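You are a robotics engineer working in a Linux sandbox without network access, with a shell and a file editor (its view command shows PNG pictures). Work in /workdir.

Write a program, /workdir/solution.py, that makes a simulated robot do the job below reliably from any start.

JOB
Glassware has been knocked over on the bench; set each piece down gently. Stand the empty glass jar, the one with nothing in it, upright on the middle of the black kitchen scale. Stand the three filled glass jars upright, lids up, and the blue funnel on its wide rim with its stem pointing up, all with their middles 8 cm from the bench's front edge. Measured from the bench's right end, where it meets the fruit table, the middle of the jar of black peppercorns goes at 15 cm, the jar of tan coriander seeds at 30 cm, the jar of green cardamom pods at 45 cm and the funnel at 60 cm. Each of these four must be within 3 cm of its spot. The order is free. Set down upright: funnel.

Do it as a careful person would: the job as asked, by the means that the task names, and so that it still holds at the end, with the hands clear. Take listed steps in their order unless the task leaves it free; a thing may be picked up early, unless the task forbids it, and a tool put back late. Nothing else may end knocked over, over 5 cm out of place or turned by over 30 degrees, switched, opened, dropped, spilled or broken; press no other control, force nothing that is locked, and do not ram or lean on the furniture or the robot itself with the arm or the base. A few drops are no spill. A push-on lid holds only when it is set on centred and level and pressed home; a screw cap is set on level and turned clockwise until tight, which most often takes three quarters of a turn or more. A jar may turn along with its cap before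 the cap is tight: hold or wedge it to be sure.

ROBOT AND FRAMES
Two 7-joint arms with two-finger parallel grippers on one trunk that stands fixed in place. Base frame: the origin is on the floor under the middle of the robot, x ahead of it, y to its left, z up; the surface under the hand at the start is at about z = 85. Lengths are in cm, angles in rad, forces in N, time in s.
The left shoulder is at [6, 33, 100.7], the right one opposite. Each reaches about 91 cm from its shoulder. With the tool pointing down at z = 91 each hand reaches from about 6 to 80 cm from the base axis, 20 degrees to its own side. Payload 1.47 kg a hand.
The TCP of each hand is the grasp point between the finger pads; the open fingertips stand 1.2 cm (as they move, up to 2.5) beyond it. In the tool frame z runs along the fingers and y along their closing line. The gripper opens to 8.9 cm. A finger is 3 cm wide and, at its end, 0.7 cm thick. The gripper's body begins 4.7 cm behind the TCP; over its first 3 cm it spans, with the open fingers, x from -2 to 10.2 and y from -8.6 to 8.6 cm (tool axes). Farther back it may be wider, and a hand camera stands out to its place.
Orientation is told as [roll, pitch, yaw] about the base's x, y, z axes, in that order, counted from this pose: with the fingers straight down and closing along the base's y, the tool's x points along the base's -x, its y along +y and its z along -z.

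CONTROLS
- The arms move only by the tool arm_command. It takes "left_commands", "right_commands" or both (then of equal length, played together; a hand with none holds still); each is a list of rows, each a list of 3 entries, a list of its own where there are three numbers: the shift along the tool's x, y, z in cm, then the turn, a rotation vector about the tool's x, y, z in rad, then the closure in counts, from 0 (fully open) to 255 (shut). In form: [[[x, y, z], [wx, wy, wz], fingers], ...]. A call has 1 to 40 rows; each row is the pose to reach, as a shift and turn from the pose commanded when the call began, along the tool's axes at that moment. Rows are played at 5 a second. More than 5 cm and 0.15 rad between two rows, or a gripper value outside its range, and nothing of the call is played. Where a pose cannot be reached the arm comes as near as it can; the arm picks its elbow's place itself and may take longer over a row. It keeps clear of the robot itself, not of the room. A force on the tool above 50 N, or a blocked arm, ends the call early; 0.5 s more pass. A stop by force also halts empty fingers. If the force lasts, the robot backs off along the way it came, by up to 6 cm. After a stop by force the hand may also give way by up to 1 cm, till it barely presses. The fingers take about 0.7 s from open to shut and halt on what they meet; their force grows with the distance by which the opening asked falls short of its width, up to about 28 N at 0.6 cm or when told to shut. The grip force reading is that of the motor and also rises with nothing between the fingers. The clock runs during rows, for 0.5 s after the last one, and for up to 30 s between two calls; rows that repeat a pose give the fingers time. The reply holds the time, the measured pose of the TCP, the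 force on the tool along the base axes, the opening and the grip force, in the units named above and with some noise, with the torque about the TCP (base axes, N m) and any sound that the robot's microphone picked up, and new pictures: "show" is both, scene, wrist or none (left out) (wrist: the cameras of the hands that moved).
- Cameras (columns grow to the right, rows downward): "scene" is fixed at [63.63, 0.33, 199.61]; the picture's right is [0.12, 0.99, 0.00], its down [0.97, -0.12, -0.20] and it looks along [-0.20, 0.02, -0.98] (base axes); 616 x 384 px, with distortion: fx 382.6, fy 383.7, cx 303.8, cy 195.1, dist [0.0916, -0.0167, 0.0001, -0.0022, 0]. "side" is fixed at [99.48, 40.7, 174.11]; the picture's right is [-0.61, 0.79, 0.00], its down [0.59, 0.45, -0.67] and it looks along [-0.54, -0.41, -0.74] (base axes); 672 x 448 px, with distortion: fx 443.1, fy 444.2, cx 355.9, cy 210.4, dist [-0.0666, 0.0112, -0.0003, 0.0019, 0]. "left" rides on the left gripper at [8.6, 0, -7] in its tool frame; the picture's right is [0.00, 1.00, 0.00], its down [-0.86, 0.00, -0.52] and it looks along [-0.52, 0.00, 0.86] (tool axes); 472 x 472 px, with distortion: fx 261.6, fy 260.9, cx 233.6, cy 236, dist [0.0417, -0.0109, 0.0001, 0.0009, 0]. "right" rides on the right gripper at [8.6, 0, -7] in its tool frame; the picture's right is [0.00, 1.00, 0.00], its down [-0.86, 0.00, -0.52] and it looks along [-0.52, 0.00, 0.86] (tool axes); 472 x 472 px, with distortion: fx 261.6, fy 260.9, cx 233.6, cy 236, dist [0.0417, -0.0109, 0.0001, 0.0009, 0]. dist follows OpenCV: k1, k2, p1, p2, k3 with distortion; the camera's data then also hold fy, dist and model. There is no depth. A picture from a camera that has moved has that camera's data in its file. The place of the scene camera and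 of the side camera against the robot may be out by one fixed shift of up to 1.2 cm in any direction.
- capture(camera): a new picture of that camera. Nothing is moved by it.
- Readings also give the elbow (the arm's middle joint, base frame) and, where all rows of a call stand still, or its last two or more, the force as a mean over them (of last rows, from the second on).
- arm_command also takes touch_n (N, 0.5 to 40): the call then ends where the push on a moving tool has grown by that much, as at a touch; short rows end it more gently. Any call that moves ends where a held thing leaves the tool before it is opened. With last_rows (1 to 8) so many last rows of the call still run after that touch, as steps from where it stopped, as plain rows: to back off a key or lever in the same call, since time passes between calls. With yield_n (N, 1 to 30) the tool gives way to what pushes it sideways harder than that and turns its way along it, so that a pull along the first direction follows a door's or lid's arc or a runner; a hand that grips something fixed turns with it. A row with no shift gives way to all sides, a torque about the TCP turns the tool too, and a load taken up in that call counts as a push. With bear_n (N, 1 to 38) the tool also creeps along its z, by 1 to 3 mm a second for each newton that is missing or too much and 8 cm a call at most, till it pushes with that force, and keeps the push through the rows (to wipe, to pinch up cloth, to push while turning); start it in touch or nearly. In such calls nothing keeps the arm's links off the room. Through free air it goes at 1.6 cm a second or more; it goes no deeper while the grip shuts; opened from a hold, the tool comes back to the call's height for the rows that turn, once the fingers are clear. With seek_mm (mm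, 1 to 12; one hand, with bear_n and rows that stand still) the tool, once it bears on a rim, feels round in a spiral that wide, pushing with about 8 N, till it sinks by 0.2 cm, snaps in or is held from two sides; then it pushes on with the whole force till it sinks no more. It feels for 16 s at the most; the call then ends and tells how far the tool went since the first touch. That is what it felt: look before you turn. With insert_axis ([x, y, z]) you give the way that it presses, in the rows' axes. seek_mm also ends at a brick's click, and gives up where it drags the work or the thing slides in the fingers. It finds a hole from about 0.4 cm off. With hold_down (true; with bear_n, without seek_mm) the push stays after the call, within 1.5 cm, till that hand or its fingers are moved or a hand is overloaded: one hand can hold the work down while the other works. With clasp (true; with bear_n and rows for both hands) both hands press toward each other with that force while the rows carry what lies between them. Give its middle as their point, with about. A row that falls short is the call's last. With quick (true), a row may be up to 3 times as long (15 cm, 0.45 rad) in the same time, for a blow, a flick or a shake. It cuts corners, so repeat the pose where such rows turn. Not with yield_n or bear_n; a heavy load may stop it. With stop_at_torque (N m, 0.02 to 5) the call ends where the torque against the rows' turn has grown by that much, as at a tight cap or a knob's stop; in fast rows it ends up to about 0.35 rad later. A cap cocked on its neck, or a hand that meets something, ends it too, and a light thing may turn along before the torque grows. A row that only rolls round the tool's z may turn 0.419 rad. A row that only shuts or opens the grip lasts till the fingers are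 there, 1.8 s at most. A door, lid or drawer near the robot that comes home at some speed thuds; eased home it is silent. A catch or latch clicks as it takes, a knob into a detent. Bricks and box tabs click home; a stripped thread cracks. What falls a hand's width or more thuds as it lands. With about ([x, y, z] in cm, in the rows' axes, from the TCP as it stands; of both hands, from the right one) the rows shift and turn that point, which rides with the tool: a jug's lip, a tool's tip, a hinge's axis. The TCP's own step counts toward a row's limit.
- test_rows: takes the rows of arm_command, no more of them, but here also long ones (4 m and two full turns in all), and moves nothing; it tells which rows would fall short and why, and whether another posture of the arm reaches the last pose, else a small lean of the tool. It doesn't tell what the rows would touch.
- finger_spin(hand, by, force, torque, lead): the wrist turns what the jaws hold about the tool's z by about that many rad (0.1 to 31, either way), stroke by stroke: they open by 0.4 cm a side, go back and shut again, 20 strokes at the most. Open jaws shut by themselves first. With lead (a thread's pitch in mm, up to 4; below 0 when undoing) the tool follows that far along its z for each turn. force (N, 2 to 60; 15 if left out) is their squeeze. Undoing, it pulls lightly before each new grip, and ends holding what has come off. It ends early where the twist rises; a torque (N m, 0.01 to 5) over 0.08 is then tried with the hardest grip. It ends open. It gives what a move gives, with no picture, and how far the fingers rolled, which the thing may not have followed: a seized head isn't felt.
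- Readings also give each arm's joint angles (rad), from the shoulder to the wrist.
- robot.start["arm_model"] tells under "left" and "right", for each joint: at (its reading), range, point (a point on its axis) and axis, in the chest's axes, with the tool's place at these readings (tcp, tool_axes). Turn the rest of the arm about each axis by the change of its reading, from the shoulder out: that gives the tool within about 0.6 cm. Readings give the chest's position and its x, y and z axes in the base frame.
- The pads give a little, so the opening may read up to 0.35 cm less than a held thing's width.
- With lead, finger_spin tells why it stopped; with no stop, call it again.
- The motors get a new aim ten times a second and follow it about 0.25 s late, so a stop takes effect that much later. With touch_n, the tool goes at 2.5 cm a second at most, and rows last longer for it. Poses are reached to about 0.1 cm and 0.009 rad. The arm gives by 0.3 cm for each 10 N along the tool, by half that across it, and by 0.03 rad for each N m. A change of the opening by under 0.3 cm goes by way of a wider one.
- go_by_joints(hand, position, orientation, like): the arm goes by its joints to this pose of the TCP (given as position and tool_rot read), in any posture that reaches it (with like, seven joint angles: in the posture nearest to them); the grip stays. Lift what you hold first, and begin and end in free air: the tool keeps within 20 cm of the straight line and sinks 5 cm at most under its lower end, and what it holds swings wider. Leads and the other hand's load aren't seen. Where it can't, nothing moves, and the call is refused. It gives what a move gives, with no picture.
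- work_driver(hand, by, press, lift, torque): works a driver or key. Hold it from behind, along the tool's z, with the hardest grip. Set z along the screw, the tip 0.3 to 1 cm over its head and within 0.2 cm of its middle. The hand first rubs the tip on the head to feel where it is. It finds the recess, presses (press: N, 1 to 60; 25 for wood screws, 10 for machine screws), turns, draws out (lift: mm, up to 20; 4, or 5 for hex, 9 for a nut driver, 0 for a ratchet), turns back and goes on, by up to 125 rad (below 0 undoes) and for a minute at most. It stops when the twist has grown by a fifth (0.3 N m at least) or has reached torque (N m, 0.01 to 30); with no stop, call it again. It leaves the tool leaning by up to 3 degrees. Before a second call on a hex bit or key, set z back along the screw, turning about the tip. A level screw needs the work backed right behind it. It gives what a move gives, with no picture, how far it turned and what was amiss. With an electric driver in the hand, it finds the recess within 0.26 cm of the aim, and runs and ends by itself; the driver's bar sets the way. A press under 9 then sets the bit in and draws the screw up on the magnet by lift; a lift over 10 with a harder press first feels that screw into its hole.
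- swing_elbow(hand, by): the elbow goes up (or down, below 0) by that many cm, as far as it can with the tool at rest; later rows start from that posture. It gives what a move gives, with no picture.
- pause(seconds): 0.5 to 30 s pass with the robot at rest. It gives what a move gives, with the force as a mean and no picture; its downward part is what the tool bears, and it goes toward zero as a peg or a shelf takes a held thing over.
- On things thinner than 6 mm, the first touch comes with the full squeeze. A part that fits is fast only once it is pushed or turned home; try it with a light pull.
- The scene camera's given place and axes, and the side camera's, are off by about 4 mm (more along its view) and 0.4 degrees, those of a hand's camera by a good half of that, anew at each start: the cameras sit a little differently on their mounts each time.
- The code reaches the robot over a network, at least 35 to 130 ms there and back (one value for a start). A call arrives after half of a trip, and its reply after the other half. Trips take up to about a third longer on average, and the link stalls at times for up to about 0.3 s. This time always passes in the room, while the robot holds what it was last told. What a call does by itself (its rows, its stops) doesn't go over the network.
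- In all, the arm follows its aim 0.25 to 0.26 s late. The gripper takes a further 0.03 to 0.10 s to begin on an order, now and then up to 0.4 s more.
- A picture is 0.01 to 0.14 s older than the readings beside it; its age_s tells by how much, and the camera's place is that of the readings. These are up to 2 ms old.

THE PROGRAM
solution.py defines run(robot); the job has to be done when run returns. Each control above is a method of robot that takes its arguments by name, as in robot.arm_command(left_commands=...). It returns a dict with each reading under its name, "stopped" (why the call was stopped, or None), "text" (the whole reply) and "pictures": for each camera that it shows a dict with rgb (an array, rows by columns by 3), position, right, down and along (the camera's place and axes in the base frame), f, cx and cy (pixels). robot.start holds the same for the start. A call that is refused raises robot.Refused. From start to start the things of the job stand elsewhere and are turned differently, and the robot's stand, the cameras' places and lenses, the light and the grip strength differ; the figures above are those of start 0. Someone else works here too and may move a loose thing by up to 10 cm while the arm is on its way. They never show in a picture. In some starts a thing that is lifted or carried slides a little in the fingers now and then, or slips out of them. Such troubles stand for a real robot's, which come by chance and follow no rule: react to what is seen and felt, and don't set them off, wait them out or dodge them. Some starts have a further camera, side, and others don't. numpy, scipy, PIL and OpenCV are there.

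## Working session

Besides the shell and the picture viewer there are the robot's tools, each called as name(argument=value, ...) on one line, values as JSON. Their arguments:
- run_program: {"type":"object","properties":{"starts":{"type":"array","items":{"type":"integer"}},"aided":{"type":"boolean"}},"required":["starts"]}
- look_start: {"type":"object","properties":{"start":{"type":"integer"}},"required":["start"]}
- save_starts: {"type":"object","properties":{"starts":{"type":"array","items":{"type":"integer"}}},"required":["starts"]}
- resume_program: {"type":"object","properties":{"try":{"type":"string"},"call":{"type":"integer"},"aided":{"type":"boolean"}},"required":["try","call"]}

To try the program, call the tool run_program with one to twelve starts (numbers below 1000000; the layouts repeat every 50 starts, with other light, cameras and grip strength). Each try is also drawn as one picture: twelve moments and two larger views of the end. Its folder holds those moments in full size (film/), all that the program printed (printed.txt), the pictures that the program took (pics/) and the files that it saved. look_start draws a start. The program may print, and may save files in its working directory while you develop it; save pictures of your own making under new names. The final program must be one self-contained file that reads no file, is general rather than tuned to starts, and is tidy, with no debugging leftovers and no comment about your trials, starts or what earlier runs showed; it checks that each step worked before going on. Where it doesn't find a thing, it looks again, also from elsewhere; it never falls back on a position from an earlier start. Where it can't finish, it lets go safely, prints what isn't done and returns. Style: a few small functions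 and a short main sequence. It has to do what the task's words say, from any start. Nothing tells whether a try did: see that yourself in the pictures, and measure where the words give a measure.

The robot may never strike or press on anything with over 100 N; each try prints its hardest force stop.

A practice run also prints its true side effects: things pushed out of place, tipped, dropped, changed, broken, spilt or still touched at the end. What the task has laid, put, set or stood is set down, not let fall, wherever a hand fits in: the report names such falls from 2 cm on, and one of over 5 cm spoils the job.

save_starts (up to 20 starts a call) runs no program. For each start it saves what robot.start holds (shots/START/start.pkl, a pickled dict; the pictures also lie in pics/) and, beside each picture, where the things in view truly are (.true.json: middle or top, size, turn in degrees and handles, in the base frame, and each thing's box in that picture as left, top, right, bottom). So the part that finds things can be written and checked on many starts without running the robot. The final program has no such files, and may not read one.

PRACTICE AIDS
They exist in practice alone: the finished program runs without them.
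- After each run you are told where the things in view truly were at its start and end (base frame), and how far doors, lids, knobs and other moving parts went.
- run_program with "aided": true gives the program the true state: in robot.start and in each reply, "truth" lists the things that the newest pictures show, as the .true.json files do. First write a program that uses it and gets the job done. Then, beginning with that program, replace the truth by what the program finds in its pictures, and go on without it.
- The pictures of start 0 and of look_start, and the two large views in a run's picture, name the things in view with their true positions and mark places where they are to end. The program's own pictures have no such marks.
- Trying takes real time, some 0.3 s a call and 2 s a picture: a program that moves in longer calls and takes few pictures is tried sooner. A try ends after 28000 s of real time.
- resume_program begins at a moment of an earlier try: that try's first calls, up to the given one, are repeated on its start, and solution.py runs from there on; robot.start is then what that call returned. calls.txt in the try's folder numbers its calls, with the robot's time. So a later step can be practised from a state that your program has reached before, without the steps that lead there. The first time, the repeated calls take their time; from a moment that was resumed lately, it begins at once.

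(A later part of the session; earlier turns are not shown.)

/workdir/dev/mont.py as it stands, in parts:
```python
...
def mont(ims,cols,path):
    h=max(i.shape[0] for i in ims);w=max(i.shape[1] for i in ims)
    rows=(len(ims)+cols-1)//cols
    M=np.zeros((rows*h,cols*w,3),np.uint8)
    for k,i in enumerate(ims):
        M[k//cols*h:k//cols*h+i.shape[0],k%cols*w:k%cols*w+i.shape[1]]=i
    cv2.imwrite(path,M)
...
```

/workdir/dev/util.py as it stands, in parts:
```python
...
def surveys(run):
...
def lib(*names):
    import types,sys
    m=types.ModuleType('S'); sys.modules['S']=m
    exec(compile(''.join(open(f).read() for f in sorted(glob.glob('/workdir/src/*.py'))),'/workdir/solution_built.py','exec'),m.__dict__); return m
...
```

```bash
cd /workdir && ls -la . src dev runs out 2>/dev/null | head -120 && cat src/a_head.py
```

```text
.:
total 44
drwxr-xr-x  9 agent agent 4096 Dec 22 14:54 .
drwxr-xr-x 22 root  root  4096 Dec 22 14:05 ..
drwxr-xr-x  2 agent agent 4096 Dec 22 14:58 dev
drwxr-xr-x  2 agent agent 4096 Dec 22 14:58 out
drwxr-xr-x  2 agent agent 4096 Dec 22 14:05 pics
drwxr-xr-x 13 agent agent 4096 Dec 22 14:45 runs
drwxr-xr-x 32 agent agent 4096 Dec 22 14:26 shots
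-rw-r--r--  1 agent agent 6937 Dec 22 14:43 solution.py
drwxr-xr-x  2 agent agent 4096 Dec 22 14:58 src
drwxr-xr-x  3 agent agent 4096 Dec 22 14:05 start0

dev:
total 76
drwxr-xr-x 2 agent agent 4096 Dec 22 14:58 .
drwxr-xr-x 9 agent agent 4096 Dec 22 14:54 ..
-rw-r--r-- 1 agent agent 1992 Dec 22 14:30 base.py
-rw-r--r-- 1 agent agent 1117 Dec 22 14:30 e1.py
-rw-r--r-- 1 agent agent 2015 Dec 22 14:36 e2.py
-rw-r--r-- 1 agent agent 3516 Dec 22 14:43 e3.py
-rw-r--r-- 1 agent agent 1429 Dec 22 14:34 kin.py
-rw-r--r-- 1 agent agent  424 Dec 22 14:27 mont.py
-rw-r--r-- 1 agent agent 1669 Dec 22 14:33 t1.py
-rw-r--r-- 1 agent agent 1059 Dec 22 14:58 t10.py
-rw-r--r-- 1 agent agent 1294 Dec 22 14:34 t2.py
-rw-r--r-- 1 agent agent  179 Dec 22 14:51 t3.py
-rw-r--r-- 1 agent agent 2162 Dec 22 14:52 t4.py
-rw-r--r-- 1 agent agent  572 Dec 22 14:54 t5.py
-rw-r--r-- 1 agent agent 1637 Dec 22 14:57 t6.py
-rw-r--r-- 1 agent agent  568 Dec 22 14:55 t7.py
-rw-r--r-- 1 agent agent 1024 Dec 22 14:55 t8.py
-rw-r--r-- 1 agent agent  877 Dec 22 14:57 t9.py
-rw-r--r-- 1 agent agent 2962 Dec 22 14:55 util.py

out:
total 8280
drwxr-xr-x 2 agent agent    4096 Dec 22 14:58 .
drwxr-xr-x 9 agent agent    4096 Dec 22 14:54 ..
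-rw-r--r-- 1 agent agent 2364575 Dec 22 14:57 a.png
-rw-r--r-- 1 agent agent    8641 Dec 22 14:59 l0.txt
-rw-r--r-- 1 agent agent    1398 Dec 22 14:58 l1.txt
-rw-r--r-- 1 agent agent 3028768 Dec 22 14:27 m0.png
-rw-r--r-- 1 agent agent 3053127 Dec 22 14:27 m1.png

runs:
total 52
drwxr-xr-x 13 agent agent 4096 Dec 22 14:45 .
drwxr-xr-x  9 agent agent 4096 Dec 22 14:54 ..
drwxr-xr-x  4 agent agent 4096 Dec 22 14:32 003_start0
drwxr-xr-x  4 agent agent 4096 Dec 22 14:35 004_start0
drwxr-xr-x  4 agent agent 4096 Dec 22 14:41 005_start0
drwxr-xr-x  4 agent agent 4096 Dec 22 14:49 006_start1
drwxr-xr-x  4 agent agent 4096 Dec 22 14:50 006_start12
drwxr-xr-x  4 agent agent 4096 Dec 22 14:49 006_start16
drwxr-xr-x  4 agent agent 4096 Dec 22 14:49 006_start18
drwxr-xr-x  4 agent agent 4096 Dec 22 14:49 006_start2
drwxr-xr-x  4 agent agent 4096 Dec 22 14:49 006_start4
drwxr-xr-x  4 agent agent 4096 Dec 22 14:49 006_start7
drwxr-xr-x  4 agent agent 4096 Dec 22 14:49 006_start9

src:
total 32
drwxr-xr-x 2 agent agent 4096 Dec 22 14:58 .
drwxr-xr-x 9 agent agent 4096 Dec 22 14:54 ..
-rw-r--r-- 1 agent agent 4929 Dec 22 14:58 a_head.py
-rw-r--r-- 1 agent agent 7685 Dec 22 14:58 b_see.py
-rw-r--r-- 1 agent agent 5965 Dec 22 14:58 c_find.py
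"""Stands four glass jars and a funnel on their spots. Lengths are in cm, angles in rad.

Each round surveys the bench with the hand cameras, picks one piece that is not yet in
place, and carries it there. The job ends when a survey shows every piece on its spot.
"""
import itertools
from dataclasses import dataclass, replace

import cv2
import numpy as np
from scipy import ndimage, optimize, stats
from scipy.spatial.transform import Rotation

BENCH_Z = 85.0
FROM_FRONT = 8.0
FROM_END = {"pepper jar": 15.0, "coriander jar": 30.0, "cardamom jar": 45.0, "funnel": 60.0}
PIECES = ["pepper jar", "coriander jar", "cardamom jar", "empty jar", "funnel"]

# Round parts as (height along the axis, radius) of their rings.
GLASS = [(0.05, 2.42), (0.35, 2.62), (6.3, 2.62), (7.7, 2.25)]
LID = [(7.72, 2.45), (8.18, 2.54), (9.5, 2.54)]
CONE = [(0.0, 5.75), (0.45, 5.72), (7.0, 0.95)]
STEM = [(7.0, 0.95), (12.5, 0.56)]
FUNNEL_SLOPE = np.arctan2(CONE[0][1] - STEM[-1][1], STEM[-1][0])
SCALE_SIZE = np.array([22.0, 17.0, 1.8])
SCALE_PAN_SHIFT = 1.3
RIM_SHADOW = 0.7

UP = np.array([0.0, 0.0, 1.0])
FINGERS_DOWN = np.diag([-1.0, 1.0, -1.0])
FULL_OPENING = 8.9


class Trouble(Exception):
    """A step did not work out."""


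# ---------------------------------------------------------------- geometry

def heading(angle):
    return np.array([np.cos(angle), np.sin(angle), 0.0])


def turn(vector):
    return Rotation.from_rotvec(vector).as_matrix()


def tool_axes(yaw, pitch):
    """Level jaws. A positive pitch swings the fingers toward yaw and lowers the camera."""
    return Rotation.from_euler("yz", [-pitch, yaw]).as_matrix() @ FINGERS_DOWN


def box_points(low, high, step=1.5):
    sides = [np.linspace(a, b, int(abs(b - a) / step) + 2) for a, b in zip(low, high)]
    return np.array(list(itertools.product(*sides)))


def fingertip(opening):
    """How far the fingertips stand beyond the TCP; they swing out as they close."""
    return np.sqrt(5.5 ** 2 - (opening / 2 - 0.87) ** 2) - 3.0


def finger_parts(opening):
    """Convex point sets, in the tool frame, of both pads and their linkages."""
    y, z = opening / 2, fingertip(opening)
    pad = np.vstack([box_points((-1.5, y, z - 1), (1.5, y + 0.7, z)),
                     box_points((-1.5, y, z - 4.5), (1.5, y + 1.3, z - 1.5))])
    link = np.vstack([box_points((-1.7, y + 0.3, z - 5), (1.7, y + 2.2, z - 3.7)),
                      box_points((-1.9, y + 1.0, z - 7.5), (1.9, y + 4.1, z - 5.5)),
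                      box_points((-1.9, 1.2, -9.5), (1.9, 5.0, -8.0))])
    return [part * [1, side, 1] for part in (pad, link) for side in (1, -1)]


def hand_points(opening):
    """Points, in the tool frame, that outline the whole hand with its camera."""
    palm = box_points((-2.0, -2.5, -7.7), (2.0, 2.5, -4.9))
    camera = box_points((4.0, -2.2, -10.5), (10.2, 2.2, -5.8), 2.2)
    wrist = [[4.4 * np.cos(a), 4.8 * np.sin(a), z]
             for a in np.arange(12) * np.pi / 6 for z in range(-25, -8, 3)]
    return np.vstack(finger_parts(opening) + [palm, camera, wrist])


@dataclass
class Piece:
    """A jar or the funnel: the middle of its foot (base or wide rim) and its axis."""
    name: str
    foot: np.ndarray
    axis: np.ndarray

    @property
    def parts(self):
        return (CONE, STEM) if self.name == "funnel" else (GLASS, LID)

    @property
    def length(self):
        return self.parts[1][-1][0]

    @property
    def middle(self):
        return self.at(self.length / 2)

    @property
    def upright(self):
        return self.axis[2] > 0.97

    def at(self, height):
        return self.foot + height * self.axis

    def rings(self, profile, count=24):
        u = np.cross(self.axis, [0.31, 0.53, 0.79])
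        u /= np.linalg.norm(u)
        angles = np.arange(count) * 2 * np.pi / count
        circle = np.outer(np.cos(angles), u) + np.outer(np.sin(angles), np.cross(self.axis, u))
        return np.vstack([self.at(height) + radius * circle for height, radius in profile])

    def radius(self, height):
        return np.interp(height, *np.array(self.parts[0] + self.parts[1]).T)

    def surface(self):
        return self.rings([(h, self.radius(h)) for h in np.linspace(0, self.length, 8)], 12)

    def covers(self, points, margin):
        height = (points - self.foot) @ self.axis
        across = np.linalg.norm(points - self.foot - height[..., None] * self.axis, axis=-1)
        return ((height > -0.3) & (height < self.length + margin)
                & (across < self.radius(height) + margin))

    def moved(self, rotation, shift):
        return replace(self, foot=rotation @ self.foot + shift, axis=rotation @ self.axis)

    def in_tool(self, position, axes):
        return self.moved(axes.T, -axes.T @ position)

    def resting(self, level):
        """The same piece raised or lowered until it touches that level."""
        return self.moved(np.eye(3), UP * (level - self.surface()[:, 2].min()))
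```

```bash
cd /workdir && cat src/b_see.py src/c_find.py
```

```text
# ---------------------------------------------------------------- pictures

def soft(*margins):
    """+1 where all margins are met well, -1 where one is missed badly."""
    return np.clip(np.minimum.reduce(margins), -1, 1).astype(np.float32)


class View:
    """A hand camera's picture, as maps of colours taken relative to the bench's colour."""

    def __init__(self, picture, hand):
        self.camera = picture
        self.position = np.array(picture["position"])
        rgb = cv2.GaussianBlur(picture["rgb"].astype(np.float32), (0, 0), 0.8)
        self.open = self.free_of(hand)
        reddish = self.open & (rgb[..., 0] > 1.3 * rgb[..., 1]) & (rgb[..., 0] > 60)
        if reddish.mean() > 0.1:
            hand.bench_colour = np.median(rgb[reddish], axis=0)
        red, green, blue = np.log((rgb + 4) / (hand.bench_colour + 4)).transpose(2, 0, 1)
        pale = green - red
        yellow = 0.02 + 0.39 * pale - (blue - green)
        glare = rgb[..., 0] > 240
        self.light = rgb.sum(axis=2) / float(hand.bench_colour.sum())
        self.bench = self.open & (np.abs(yellow) < 0.06) & (np.abs(pale - 0.04) < 0.21)
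        self.dark = self.open & ~self.bench & (self.light < 0.75)
        self.solid = -soft((0.05 - np.abs(yellow)) / 0.03, (0.26 - pale) / 0.05) * self.open
        self.gold = soft((yellow - 0.2) / 0.1, np.where(glare, 1, (0.47 - pale) / 0.04),
                         (self.light - 0.3 - 0.5 * np.clip(1.5 - 2 * yellow, 0, 1)) / 0.2)
        self.gold = np.where(glare, np.maximum(self.gold, 0), self.gold) * self.open
        self.blue = soft((blue - red - 0.85) / 0.2, (pale - 0.42) / 0.1) * self.open
        self.green = (pale > 0.48) & (yellow > 0.25) & ~glare
        self.tan = (pale > 0.15) & (pale < 0.42) & (yellow > 0.2)
        self.grain = self.edge_directions(np.log(self.light + 0.2)) * self.open[..., None]

    def free_of(self, hand):
        """The pixels that the hand itself does not hide."""
        mask = np.zeros(self.camera["rgb"].shape[:2], np.uint8)
        for part in [] if hand.holding else finger_parts(hand.opening):
            pixels = self.project(part @ hand.axes.T + hand.position)
            cv2.fillConvexPoly(mask, cv2.convexHull(pixels.astype(np.int32)), 1)
        mask[int(0.89 * len(mask)):] = 1
        return cv2.dilate(mask, np.ones((13, 13), np.uint8)) == 0

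    @staticmethod
    def edge_directions(image):
        """Per pixel, cosine and sine of twice the gradient's angle, faint edges included."""
        dx, dy = (cv2.Sobel(image, cv2.CV_32F, *order, scale=1 / 8) for order in ((1, 0), (0, 1)))
        xx, yy, xy = (cv2.GaussianBlur(p, (0, 0), 1.3) for p in (dx * dx, dy * dy, dx * dy))
        return np.dstack([xx - yy, 2 * xy]) / (xx + yy + 1e-4)[..., None]

    def project(self, points):
        c = self.camera
        rays = points - self.position
        depth = np.maximum(rays @ c["along"], 0.5)
        x, y = rays @ c["right"] / depth, rays @ c["down"] / depth
        k1, k2, p1, p2, k3 = c["dist"]
        r2 = np.minimum(x * x + y * y, 2.5)
        gain = 1 + r2 * (k1 + r2 * (k2 + r2 * k3))
        column = c["f"] * (x * gain + 2 * p1 * x * y + p2 * (r2 + 2 * x * x)) + c["cx"]
        row = c["fy"] * (y * gain + p1 * (r2 + 2 * y * y) + 2 * p2 * x * y) + c["cy"]
        return np.stack([column, row], axis=-1)

    def sample(self, points, *images):
        """The images' values where the points appear; 0 outside of the picture."""
        column, row = np.moveaxis(np.rint(self.project(points)).astype(int), -1, 0)
        rows, columns = self.open.shape
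        inside = (column >= 0) & (column < columns) & (row >= 0) & (row < rows)
        return [image[row * inside, column * inside] * inside for image in images]

    def draw(self, piece):
        """The window round a piece, its parts' masks and outlines there, and pixels per cm."""
        depth = max((piece.middle - self.position) @ self.camera["along"], 3.0)
        zoom = self.camera["f"] / depth
        outlines = [cv2.convexHull(self.project(piece.rings(part)).astype(np.float32))[:, 0]
                    for part in piece.parts]
        corners, size = np.vstack(outlines), self.open.shape[::-1]
        low = np.clip(corners.min(axis=0) - zoom - 2, 0, size).astype(int)
        high = np.clip(corners.max(axis=0) + zoom + 2, 0, size).astype(int)
        if (high - low).min() < 3:
            return None
        masks = []
        for outline in outlines:
            mask = np.zeros((high - low)[::-1], np.uint8)
            cv2.fillConvexPoly(mask, ((outline - low) * 16).astype(np.int32), 255, cv2.LINE_AA, 4)
            masks.append(mask.astype(np.float32) / 255)
        return np.s_[low[1]:high[1], low[0]:high[0]], masks, outlines, zoom

    def edge_along(self, outline):
        """The length, in pixels, over which the picture has an edge along this outline."""
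        loop = np.vstack([outline, outline[:1]])
        walked = np.r_[0, np.cumsum(np.linalg.norm(np.diff(loop, axis=0), axis=1))]
        stations = np.linspace(0, walked[-1], 97)
        x, y = (np.interp(stations, walked, c).astype(np.float32) for c in loop.T)
        angle = 2 * np.arctan2(np.diff(x), -np.diff(y))
        grain = cv2.remap(self.grain, (x[None, 1:] + x[:-1]) / 2, (y[None, 1:] + y[:-1]) / 2,
                          cv2.INTER_LINEAR)[0]
        return (grain[:, 0] @ np.cos(angle) + grain[:, 1] @ np.sin(angle)) * stations[1]


def evidence(piece, view, on_bench=True):
    """How well the picture shows this piece, and how much of it is in sight (cm^2)."""
    drawn = view.draw(piece)
    if drawn is None:
        return 0.0, 0.0
    window, (lower, upper), outlines, zoom = drawn
    whole = np.maximum(lower, upper)
    in_sight = (whole * view.open[window]).sum() / zoom ** 2
    if piece.name == "funnel":
        return (whole * view.blue[window]).sum() / zoom ** 2, in_sight
    halo = cv2.dilate(whole, np.ones((2 * int(0.7 * zoom) + 1,) * 2, np.uint8)) - whole
    gold = view.gold[window]
    area = 1.5 * (upper * gold).sum() - 1.5 * (halo * np.maximum(gold, 0)).sum()
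    edges = sum(view.edge_along(outline) for outline in outlines)
    if not on_bench:
        zoom = 25
        return 0.5 * (upper * gold).sum() / zoom ** 2 + edges / zoom, in_sight
    area += 0.3 * (whole * view.solid[window]).sum()
    return area / zoom ** 2 + 0.5 * edges / zoom, in_sight


def match(piece, views, on_bench=True):
    """Evidence for the piece per area in sight: about 1 for a clear sighting."""
    score, in_sight = sum((np.array(evidence(piece, view, on_bench)) for view in views), np.zeros(2))
    return score / (in_sight + 10)


def refine(piece, views, shifts, turns, on_bench=True):
    """Moves the piece along the given directions and about the given axes to fit best."""
    pivot = piece.at(piece.length * (0.3 if piece.name == "funnel" else 0.7))
    freedom = np.array([[*s, 0, 0, 0] for s in shifts] + [[0, 0, 0, *t / 6] for t in turns])

    def posed(x):
        shift, rotation = np.split(x @ freedom, 2)
        return piece.moved(turn(rotation), pivot - turn(rotation) @ pivot + shift)

    def misfit(x):
        return -sum(evidence(posed(x), view, on_bench)[0] for view in views)

    x = np.zeros(len(freedom))
    for size in (0.8, -0.3):
        simplex = np.vstack([x, x + size * np.eye(len(x))])
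        x = optimize.minimize(misfit, x, method="Nelder-Mead", options={
            "initial_simplex": simplex, "xatol": 0.05, "fatol": 0.1, "maxfev": 200}).x
    return posed(x)


def slide_to_fit(piece, views):
    """Refines a resting piece's place and heading."""
    return refine(piece, views, np.eye(3)[:2], [] if abs(piece.axis[2]) > 0.97 else [UP])


# ---------------------------------------------------------------- what is on the bench

GRID = np.moveaxis(np.mgrid[10:105, -80:80, 0:20], 0, -1) + UP * (BENCH_Z + 0.5)
PLAN_STEP = 0.25
PLAN = np.moveaxis(np.mgrid[10:80:PLAN_STEP, -75:65:PLAN_STEP, 0:1], 0, -1)[:, :, 0]


def count_views(views, points, *maps):
    """For each of the named maps, its sum over the views at these points."""
    return np.sum([view.sample(points, *(getattr(view, name) for name in maps))
                   for view in views], axis=0, dtype=np.float32)


@dataclass
class Bench:
    """The bench's front right corner, and the directions into it and along its front edge."""
    corner: np.ndarray
    inward: np.ndarray
    along: np.ndarray

    def measure(self, points):
        return (points - self.corner) @ self.inward, (points - self.corner) @ self.along

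    def point(self, from_front, from_end):
        return self.corner + from_front * self.inward + from_end * self.along


def find_bench(views):
    """Fits the front edge, and the right end at the foot of the fruit table's rim."""
    wood, seen = count_views(views, PLAN + UP * BENCH_Z, "bench", "open")
    bare = ndimage.median_filter((seen > 0) & (wood > 0.7 * seen), 3)
    bare = ndimage.binary_opening(bare, np.ones((14, 14)))
    columns = np.flatnonzero(bare.any(axis=0))[::4]
    if len(columns) < 50:
        raise Trouble("the bench is not in sight")
    front = PLAN[bare.argmax(axis=0)[columns], columns]
    slope, offset = stats.siegelslopes(front[:, 0], front[:, 1])
    inward, along = heading(-np.arctan(slope)), heading(np.pi / 2 - np.arctan(slope))
    rows = np.flatnonzero(bare.any(axis=1))[::4]
    end = PLAN[rows, bare.argmax(axis=1)[rows]] @ along
    if (np.mean(np.abs(front[:, 0] - slope * front[:, 1] - offset) < 1) < 0.5
            or np.mean(np.abs(end - np.median(end)) < 1) < 0.5):
        raise Trouble("the bench's edges are not clear")
    corner = (offset - 0.1) * inward[0] * inward + (np.median(end) - RIM_SHADOW) * along
    return Bench(corner + UP * BENCH_Z, inward, along)


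@dataclass
class Scale:
    """The middle of the scale's top, and its long axis, pointing away from the display."""
    top: np.ndarray
    axis: np.ndarray

    def covers(self, points, margin=0.0):
        offsets = (points - self.top) @ np.array([self.axis, np.cross(UP, self.axis)]).T
        return (np.abs(offsets) < SCALE_SIZE[:2] / 2 + margin).all(axis=-1)


def find_scale(views, bench):
    """Finds the black rectangle of the scale's size."""
    points = PLAN + UP * (BENCH_Z + SCALE_SIZE[2])
    wood, dark = count_views(views, points, "bench", "dark")
    black = np.where(wood > 0, -1.0, np.where(dark > 0, 1.0, -0.3)).astype(np.float32)
    black[np.minimum(*bench.measure(points)) < 0] = -0.1
    patch = np.moveaxis(np.mgrid[-60:61, -60:61, 0:1], 0, -1)[:, :, 0] * PLAN_STEP
    options = []
    for angle in np.radians(np.arange(-90, 90, 2)):
        shape = Scale(np.zeros(3), heading(angle)).covers(patch).astype(np.float32)
        fit = cv2.filter2D(black, -1, shape / shape.sum(), borderType=cv2.BORDER_CONSTANT)
        options.append((fit.max(), points[fit > fit.max() - 0.003].mean(axis=0), angle))
    fit, top, angle = max(options, key=lambda option: option[0])
    if fit < 0.6:
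        raise Trouble("the scale is not in sight")
    return Scale(top, heading(angle))


def colour_peaks(views, colour, bench):
    """The places over the bench that the views agree to be of this colour, clearest first."""
    points = GRID[:, :, :15]
    total, seen = count_views(views, points, colour, "open")
    agreed = ndimage.gaussian_filter(total / (seen + 1), 0.8)
    peaks = (agreed == ndimage.maximum_filter(agreed, (4, 4, 7))) & (agreed > 0)
    peaks &= np.minimum(*bench.measure(points)) > 0
    return points[peaks][np.argsort(-agreed[peaks])][:40]


def resting_poses(name, point, scale):
    """The ways a piece can rest with its coloured part (lid or cone) over a point."""
    slope, mark = (FUNNEL_SLOPE, 3.0) if name == "funnel" else (0.0, 8.6)
    axes = [heading(a) * np.cos(slope) - UP * np.sin(slope) for a in np.arange(16) * np.pi / 8]
    pieces = [Piece(name, point - mark * axis, axis) for axis in axes + [UP, -UP]]
    return [p.resting(scale.top[2] if scale.covers(p.middle) else BENCH_Z) for p in pieces]


def sightings(name, views, bench, scale):
    """The distinct pieces of one shape that the views show, clearest first."""
    found = []
    for point in colour_peaks(views, "blue" if name == "funnel" else "gold", bench):
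        near = [view for view in views if view.sample(point, view.open)[0]]
        poses = sorted(resting_poses(name, point, scale), key=lambda p: -match(p, near))
        found += [slide_to_fit(pose, views) for pose in poses[:2] if match(pose, near) > 0.15]
    kept = []
    for piece in sorted(found, key=lambda p: -match(p, views)):
        if match(piece, views) > 0.1 and all(
                np.linalg.norm(piece.middle - other.middle) > 4.8 for other in kept):
            kept.append(piece)
    return kept


def contents(jar, views):
    """How much the jar's glass looks like holding pepper, coriander, cardamom or nothing."""
    samples = [np.zeros((1, 3))]
    for view in views:
        drawn = view.draw(jar)
        if drawn is None:
            continue
        window, (glass, lid), _, zoom = drawn
        brush = np.ones((int(1.2 * zoom) | 1,) * 2, np.uint8)
        inside = (cv2.erode(glass, brush) > 0.5) & (cv2.dilate(lid, brush) < 0.5)
        around = (np.maximum(glass, lid) == 0) & view.open[window]
        if around.any():
            black = view.light[window] < 0.5 * np.median(view.light[window][around])
            maps = np.dstack([black, view.tan[window], view.green[window]])
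            samples.append(maps[inside & view.open[window]])
    black, tan, green = np.vstack(samples).mean(axis=0)
    return [black - tan - green, tan - green, 2 * green, 0.15 - black - tan - green]
```

```bash
cd /workdir && cat dev/base.py dev/kin.py dev/e3.py dev/util.py dev/t10.py dev/mont.py; nproc; free -g
```

```text
import numpy as np, cv2, pickle, json
from scipy.spatial.transform import Rotation as Rot, Slerp
DOWN=np.diag([-1.,1.,-1.]); UP=np.array([0,0,1.])
def unit(v): return np.asarray(v,float)/np.linalg.norm(v)
def heading(a): return np.array([np.cos(a),np.sin(a),0.])
def tool(yaw,pitch=0.):
    "yaw: direction the camera looks to; pitch>0 swings the fingers toward it (camera low)"
    return Rot.from_euler('yz',[-pitch,yaw]).as_matrix()@DOWN
class Arm:
    def __init__(s,robot,side):
        s.robot,s.side,s.grip=robot,side,0
        s.read(robot.start)
    def read(s,r):
        s.last=r
        s.p=np.array(r[s.side+'_position']); s.R=Rot.from_euler('xyz',r[s.side+'_tool_rot']).as_matrix()@DOWN
        s.width=r[s.side+'_width']; s.q=r.get(s.side+'_joint angles'); s.force=np.array(r[s.side+'_force'])
        return r
    def rows(s,poses):
        return [[(s.R.T@(p-s.p)).tolist(),Rot.from_matrix(s.R.T@R).as_rotvec().tolist(),s.grip] for p,R in poses]
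    def path(s,p,R,step=4.,turn=.13):
        w=Rot.from_matrix(s.R.T@R).as_rotvec()
        n=int(max(np.linalg.norm(p-s.p)/step,np.linalg.norm(w)/turn))+1
        return [(s.p+(p-s.p)*k/n,s.R@Rot.from_rotvec(w*k/n).as_matrix()) for k in range(1,n+1)]
    def go(s,p,R=None,step=4.,turn=.13,**kw):
        p=np.array(p,float); R=s.R if R is None else R
        P=s.path(p,R,step,turn)
        while P:
            r=s.read(s.robot.arm_command(**{s.side+'_commands':s.rows(P[:40])},**kw)); P=P[40:]
            if r['stopped']: print('STOP',r['stopped']); break
        print(s.side,'at',s.p,'err %.2f %.3f'%(np.linalg.norm(s.p-p),Rot.from_matrix(s.R.T@R).magnitude()),'q',s.q,'F',s.force,'w',s.width)
        return r
    def fingers(s,g):
        s.grip=g
        r=s.read(s.robot.arm_command(**{s.side+'_commands':[[[0,0,0],[0,0,0],g]]*2}))
        print('fingers',g,s.width,r[s.side+'_grasp_force'],s.force,r['stopped']); return r
    def test(s,poses):
        return s.robot.test_rows(**{s.side+'_commands':s.rows(poses)})
class Chain:
    def __init__(s,start,side):
        m=start['arm_model'][side]; C=np.array(start['chest axes']).T; o=np.array(start['chest position'])
        s.at,s.range=np.array(m['at']),np.array(m['range'])
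        s.points,s.axes=np.array(m['point'])@C.T+o,np.array(m['axis'])@C.T
        s.tcp,s.tool=C@m['tcp']+o,C@np.array(m['tool_axes']).T
    def forward(s,q):
        n=len(q);R=np.tile(np.eye(3),(n,1,1));t=np.zeros((n,3));P=np.zeros((n,7,3));A=np.zeros((n,7,3))
        for j in range(7):
            P[:,j],A[:,j]=R@s.points[j]+t,R@s.axes[j]
            R=R@Rot.from_rotvec(np.outer(q[:,j]-s.at[j],s.axes[j])).as_matrix()
            t=P[:,j]-R@s.points[j]
        return R@s.tcp+t,R@s.tool,P,A
    def solve(s,q,p,R,its=40):
        q=q.copy()
        for k in range(its+1):
            t,T,P,A=s.forward(q)
            e=np.hstack([(p-t)/30,Rot.from_matrix(R@T.transpose(0,2,1)).as_rotvec()])
            if k==its: return q,np.linalg.norm(e,axis=1),P
            J=np.concatenate([np.cross(A,t[:,None]-P)/30,A],2).transpose(0,2,1)
            pull=np.zeros_like(q); pull[:,2]=-.2*q[:,2]
            if k>its-4: pull*=0
            r=e-np.einsum('nij,nj->ni',J,pull)
            dq=pull+np.einsum('nji,nj->ni',J,np.linalg.solve(J@J.transpose(0,2,1)+.003*np.eye(6),r[...,None])[...,0])
            dq/=np.maximum(1,np.abs(dq).max(1,keepdims=True)/.4)
            q=np.clip(q+dq,s.range[:,0]+.05,s.range[:,1]-.05)
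np.set_printoptions(precision=2,suppress=True,linewidth=150)
d=np.radians
LOG=[]
def jump(A,C,p,R):
    q,e,P=C.solve(np.array([[0,.3,0,1.2,0,1,j] for j in(-2,0,2)],float),np.array(p,float),R)
    q=q[np.argmin(e.round(3))]
    return A.read(A.robot.go_by_joints(hand=A.side,position=list(map(float,p)),orientation=Rot.from_matrix(R@DOWN).as_euler('xyz').tolist(),like=q.tolist()))
def log(tag,r,A=None):
    LOG.append(dict(tag=tag,pics=r.get('pictures'),truth=r['truth'],p=A and A.p,R=A and A.R,w=A and A.width))
    return r
def jars(r):
    return [t for t in r['truth'] if t['name']=='glass spice jar']
def near(r,p): 
    J=jars(r); return min(J,key=lambda t:np.linalg.norm(np.array(t['centre'])-p))
def show(tag,r,A):
    log(tag,r,A); t=near(r,A.p); print('  ',tag,t['centre'],t['yaw'],t['tilt'],'in tool',A.R.T@(t['centre']-A.p),A.width,r['stopped'] and r['stopped'][:150],r.get('sound'),r['time_s'])
def quiet(f,*a,**k):
    import io,contextlib
    with contextlib.redirect_stdout(io.StringIO()): return f(*a,**k)
def survey(H,C):
    for A in H: jump(A,C[A.side],[36,42*(1 if A.side=='left' else -1),118],tool(np.pi,d(-15))); log('survey',A.robot.capture(camera=A.side))
    log('survey',H[0].robot.capture(camera='scene'))
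    for x,y,z,pt in [(58,36,114,-31),(48,13,116,-31),(36,42,118,-15)]:
        P=[A.path(np.array([x,y*s,z]),tool(np.pi,d(pt))) for A,s in zip(H,(1,-1))]; n=max(map(len,P)); P=[p+[p[-1]]*(n-len(p)) for p in P]
        r=H[0].robot.arm_command(left_commands=H[0].rows(P[0]),right_commands=H[1].rows(P[1]),show='wrist' if y<40 else 'scene'); [A.read(r) for A in H]
        if y<40: log('survey',r)
    return r
def move(A,C,t,goal):
    print('=====',A.side,t['centre'],t['yaw'],t['tilt'])
    for k in range(3):
        c=np.array(t['centre'])
        if t['tilt']<20: yaw,pitch,p,yaw2,pitch2,h=np.pi,d(-20),c+UP*3.5,d(150),d(-20),8.1
        else:
            yaw=d(t['yaw']-90);pitch=d(-45);p=c+heading(yaw)*1.2+UP*.5;yaw2,pitch2,h=(np.pi if A.side=='left' or goal[1]>c[1]+3 and abs(t['yaw'])>45 else -np.pi/2),d(45),5.85
        R=tool(yaw,pitch)
        jump(A,C,p-R[:,2]*8+UP*6,R); r=log('pre',A.robot.capture(camera=A.side),A); t=near(r,c)
        if np.linalg.norm(t['centre']-c)>.5: print('MOVED at pre',c,t); continue
        r=log('near',quiet(A.go,p-R[:,2]*5+UP,R,show='wrist'),A); t=near(r,c)
        if np.linalg.norm(t['centre']-c)>.5: print('MOVED at near',c,t); quiet(A.go,A.p+UP*8); continue
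        break
    r=quiet(A.go,p,R,touch_n=6,show='wrist'); show('at',r,A)
    quiet(A.fingers,255)
    r=quiet(A.go,p+UP*7,R,step=2,show='wrist'); show('lift',r,A)
    R2=tool(yaw2,pitch2); g=np.array([*goal[:2],goal[2]+h])
    r=quiet(A.go,g+UP*5,R2,step=2,turn=.1,show='wrist'); show('over',r,A)
    r=quiet(A.go,g-UP*1.5,R2,step=.5,touch_n=2,show='wrist'); show('down',r,A)
    quiet(A.fingers,0)
    r=quiet(A.go,A.p-R2[:,2]*7+UP*2,R2,step=2,show='wrist'); show('off',r,A)
    quiet(A.go,A.p+UP*8,R2)
def run(robot):
    H=Arm(robot,'left'),Arm(robot,'right'); C={s:Chain(robot.start,s) for s in('left','right')}; L,R=H
    try:
        r=survey(H,C)
        B=[t for t in r['truth'] if t['name']=='packing bench'][0]['top']; x=B[0]-5; y=B[1]-87
        J=sorted(jars(r),key=lambda t:(t['tilt']>20,t['centre'][1]))
        for k in range(3): move(R,C['right'],J[k],[x,y+15*k,85])
        jump(R,C['right'],[36,-42,118],tool(np.pi,d(-15)))
        move(L,C['left'],J[3],[x+5.8,y+65,86.8])
        survey(H,C)
    finally:
        pickle.dump(LOG,open('log.pkl','wb'))
import numpy as np, cv2, json, glob, pickle, os
from mont import mont
def load(p):
    p=p[:-4] if p.endswith('.png') else p
    d=json.load(open(p+'.json'))
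    v={k:(np.array(x) if isinstance(x,list) else x) for k,x in d.items()}
    v['rgb']=cv2.imread(p+'.png')[:,:,::-1].copy(); v['name']=p
    return v
def project(v,P):
    d=P-v['position']; z=np.maximum(d@v['along'],1e-3)
    x,y=d@v['right']/z,d@v['down']/z
    k1,k2,p1,p2,k3=v['dist']; r2=np.minimum(x*x+y*y,2.5); s=1+r2*(k1+r2*(k2+r2*k3))
    return np.stack([v['f']*(x*s+2*p1*x*y+p2*(r2+2*x*x))+v['cx'],v['fy']*(y*s+p1*(r2+2*y*y)+2*p2*x*y)+v['cy']],-1)
def rings(b,a,prof,n=40):
    u=np.cross(a,[.3,.5,.81]);u/=np.linalg.norm(u);w=np.cross(a,u);t=np.linspace(0,2*np.pi,n,endpoint=False)
    c=np.outer(np.cos(t),u)+np.outer(np.sin(t),w)
    return np.array([b+s*a+r*c for s,r in prof])
def crop_draw(v,b,a,prof,half=60,Z=5):
    R=project(v,rings(b,a,prof)); c=R.reshape(-1,2).mean(0).astype(int)
    M=np.array([[Z,0,(half-c[0])*Z],[0,Z,(half-c[1])*Z]],float)
    im=cv2.warpAffine(v['rgb'][:,:,::-1],M,(2*half*Z,2*half*Z),flags=cv2.INTER_CUBIC)
    R=((R-c+half)*Z).astype(np.int32)
    m=np.zeros(im.shape[:2],np.uint8)
    for i in range(len(R)-1): cv2.fillConvexPoly(m,cv2.convexHull(R[i:i+2].reshape(-1,2)),1)
    cv2.drawContours(im,cv2.findContours(m,cv2.RETR_EXTERNAL,cv2.CHAIN_APPROX_NONE)[0],-1,(255,255,0),1)
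    return im
def loadlog(run):
    L=pickle.load(open(f'{run}/log.pkl','rb')); return L
def surveys(run):
    L=loadlog(run); out=[]; prev=None
    for e in L:
        if e['tag']=='survey':
            if prev!='survey': out.append(dict(views=[],truth=None))
            for k,v in e['pics'].items():
                v['cam']=k; out[-1]['views'].append(v)
                if k=='scene': out[-1]['truth']=e['truth']
        prev=e['tag']
    return out
class FakeHand:
    bench_colour=np.array([160,100,85.])
    def __init__(s,v,w=8.88,p=None,R=None):
        s.opening=w; s.holding=w<6
        if p is None:
            y=np.array(v['right']); z=.856*np.array(v['along'])-.517*np.array(v['down']); R=np.stack([np.cross(y,z),y,z],1); p=v['position']-R@[8.6,0,-7]
        s.position,s.axes=p,R
def tjar(S,t,name='jar'):
    c=np.array(t['centre']); h=np.radians(t['yaw']-90); tl=np.radians(t['tilt'])
    a=np.array([np.cos(h)*np.sin(tl),np.sin(h)*np.sin(tl),np.cos(tl)])
    return S.Piece(name,c-4.65*a,a)
def overlay(view,pieces,col=(255,255,0),im=None):
    im=view.camera['rgb'][:,:,::-1].copy() if im is None else im
    for p in pieces:
        d=view.draw(p)
        if d: cv2.polylines(im,[(o*16).astype(np.int32) for o in d[2]],True,col,1,cv2.LINE_AA,4)
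    return im
def lib(*names):
    import types,sys
    m=types.ModuleType('S'); sys.modules['S']=m
    exec(compile(''.join(open(f).read() for f in sorted(glob.glob('/workdir/src/*.py'))),'/workdir/solution_built.py','exec'),m.__dict__); return m
np.set_printoptions(precision=2,suppress=True,linewidth=170)
from util import *
import time,sys
S=lib()
for run in sorted(glob.glob('runs/006_*'))[int(sys.argv[1])::2]:
  for sv in surveys(run):
    t0=time.time()
    V=[S.View(v,FakeHand(v)) for v in sv['views'] if v['cam']!='scene']
    B=[t for t in sv['truth'] if t['name']=='packing bench'][0]['top']; fx,ey=B[0]-13,B[1]-102
    b=S.find_bench(V); sc=S.find_scale(V,b); t1=time.time()
    print(run,'corner',b.corner[:2]-[fx,ey],b.inward[1].round(3),'scale',sc.top[:2]-[fx+12,ey+80],sc.axis[1].round(2),'%.1fs'%(t1-t0))
    TJ=[tjar(S,t) for t in sv['truth'] if t['name']=='glass spice jar']
    for j in S.sightings('jar',V,b,sc):
        T=min(TJ,key=lambda t:np.linalg.norm(t.middle-j.middle)); e=np.linalg.norm(T.middle-j.middle)
        print('    ','%.2f'%S.match(j,V),j.middle.round(0),'up' if j.upright else 'ly',('err %.1f %.0f'%(e,np.degrees(np.arccos(min(1,T.axis@j.axis))))) if e<5 else 'FALSE',np.array(S.contents(j,V)))
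    print('     funnel',[(round(S.match(j,V),2),j.middle,j.axis) for j in S.sightings('funnel',V,b,sc)],'%.1fs'%(time.time()-t1))
import sys,cv2,numpy as np
def mont(ims,cols,path):
    h=max(i.shape[0] for i in ims);w=max(i.shape[1] for i in ims)
    rows=(len(ims)+cols-1)//cols
    M=np.zeros((rows*h,cols*w,3),np.uint8)
    for k,i in enumerate(ims):
        M[k//cols*h:k//cols*h+i.shape[0],k%cols*w:k%cols*w+i.shape[1]]=i
    cv2.imwrite(path,M)
if __name__=='__main__':
    mont([cv2.imread(p) for p in sys.argv[3:]],int(sys.argv[2]),sys.argv[1])
2
               total        used        free      shared  buff/cache   available
Mem:               3           0           3           0           0           3
Swap:              0           0           0
```

```bash
cd /workdir && cat out/l1.txt | head -30; cat > dev/t11.py <<'E'
from util import *
import sys
S=lib()
sv=surveys(sys.argv[1])[int(sys.argv[2])]
ims=[v['rgb'][:,:,::-1] for v in sv['views'] if v['cam']!='scene']
mont(ims,3,'out/a.png')
for t in sv['truth']: print(t['name'],t.get('centre',t.get('top')),t.get('size'),t.get('yaw'),t.get('tilt'))
E
PYTHONPATH=dev python3 dev/t11.py runs/006_start1 0
```

```text
runs/006_start12 corner [ 0.02 -0.45] -0.0 scale [-0.25  0.38] 0.0 1.1s
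     1.33 [ 68. -24.  90.] up err 0.2 0 [0.03 0.   0.   0.11]
     0.88 [88. 32. 88.] ly FALSE [-0.25  0.25  0.   -0.1 ]
     0.86 [ 88. -15.  88.] ly FALSE [-0.02  0.02  0.    0.13]
     0.74 [57. 55. 90.] up FALSE [-0.98  0.99  0.   -0.85]
     0.66 [ 49. -14.  88.] ly err 0.2 0 [-0.86 -0.76  1.62 -0.71]
     0.64 [ 57. -25.  88.] ly err 0.2 0 [-0.81  0.82  0.   -0.67]
     0.62 [77. 46. 90.] ly FALSE [-0.2   0.2   0.   -0.05]
     0.58 [88. -5. 90.] ly FALSE [0.   0.   0.   0.15]
     0.57 [48.  2. 88.] ly err 0.3 0 [-0.01  0.01  0.    0.14]
     0.53 [58. 62. 88.] ly FALSE [ 0.23  0.07  0.   -0.21]
     0.49 [87. 10. 88.] ly FALSE [-0.12 -0.12  0.24  0.03]
     0.43 [ 58. -19.  88.] ly FALSE [0.   0.03 0.   0.1 ]
     0.36 [86. 44. 88.] ly FALSE [0.   0.   0.   0.15]
     0.24 [ 90. -40.  88.] ly FALSE [0.   0.   0.   0.15]
     0.24 [82.  8. 90.] up FALSE [-0.23  0.23  0.   -0.08]
     funnel [(np.float64(0.57), array([66.04, 13.59, 87.9 ]), array([-0.62, -0.69, -0.38])), (np.float64(0.44), array([72.55, 14.01, 87.91]), array([ 0.88, -0.27, -0.38]))] 6.2s
Traceback (most recent call last):
  File "/workdir/dev/t10.py", line 9, in <module>
    b=S.find_bench(V); sc=S.find_scale(V,b); t1=time.time()
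  File "/workdir/solution_built.py", line 332, in find_bench
S.Trouble: the bench's edges are not clearTraceback (most recent call last):
  File "/workdir/dev/t11.py", line 1, in <module>
    from util import *
  File "/workdir/dev/util.py", line 1, in <module>
    import numpy as np, cv2, json, glob, pickle, os
ModuleNotFoundError: No module named 'cv2'
```

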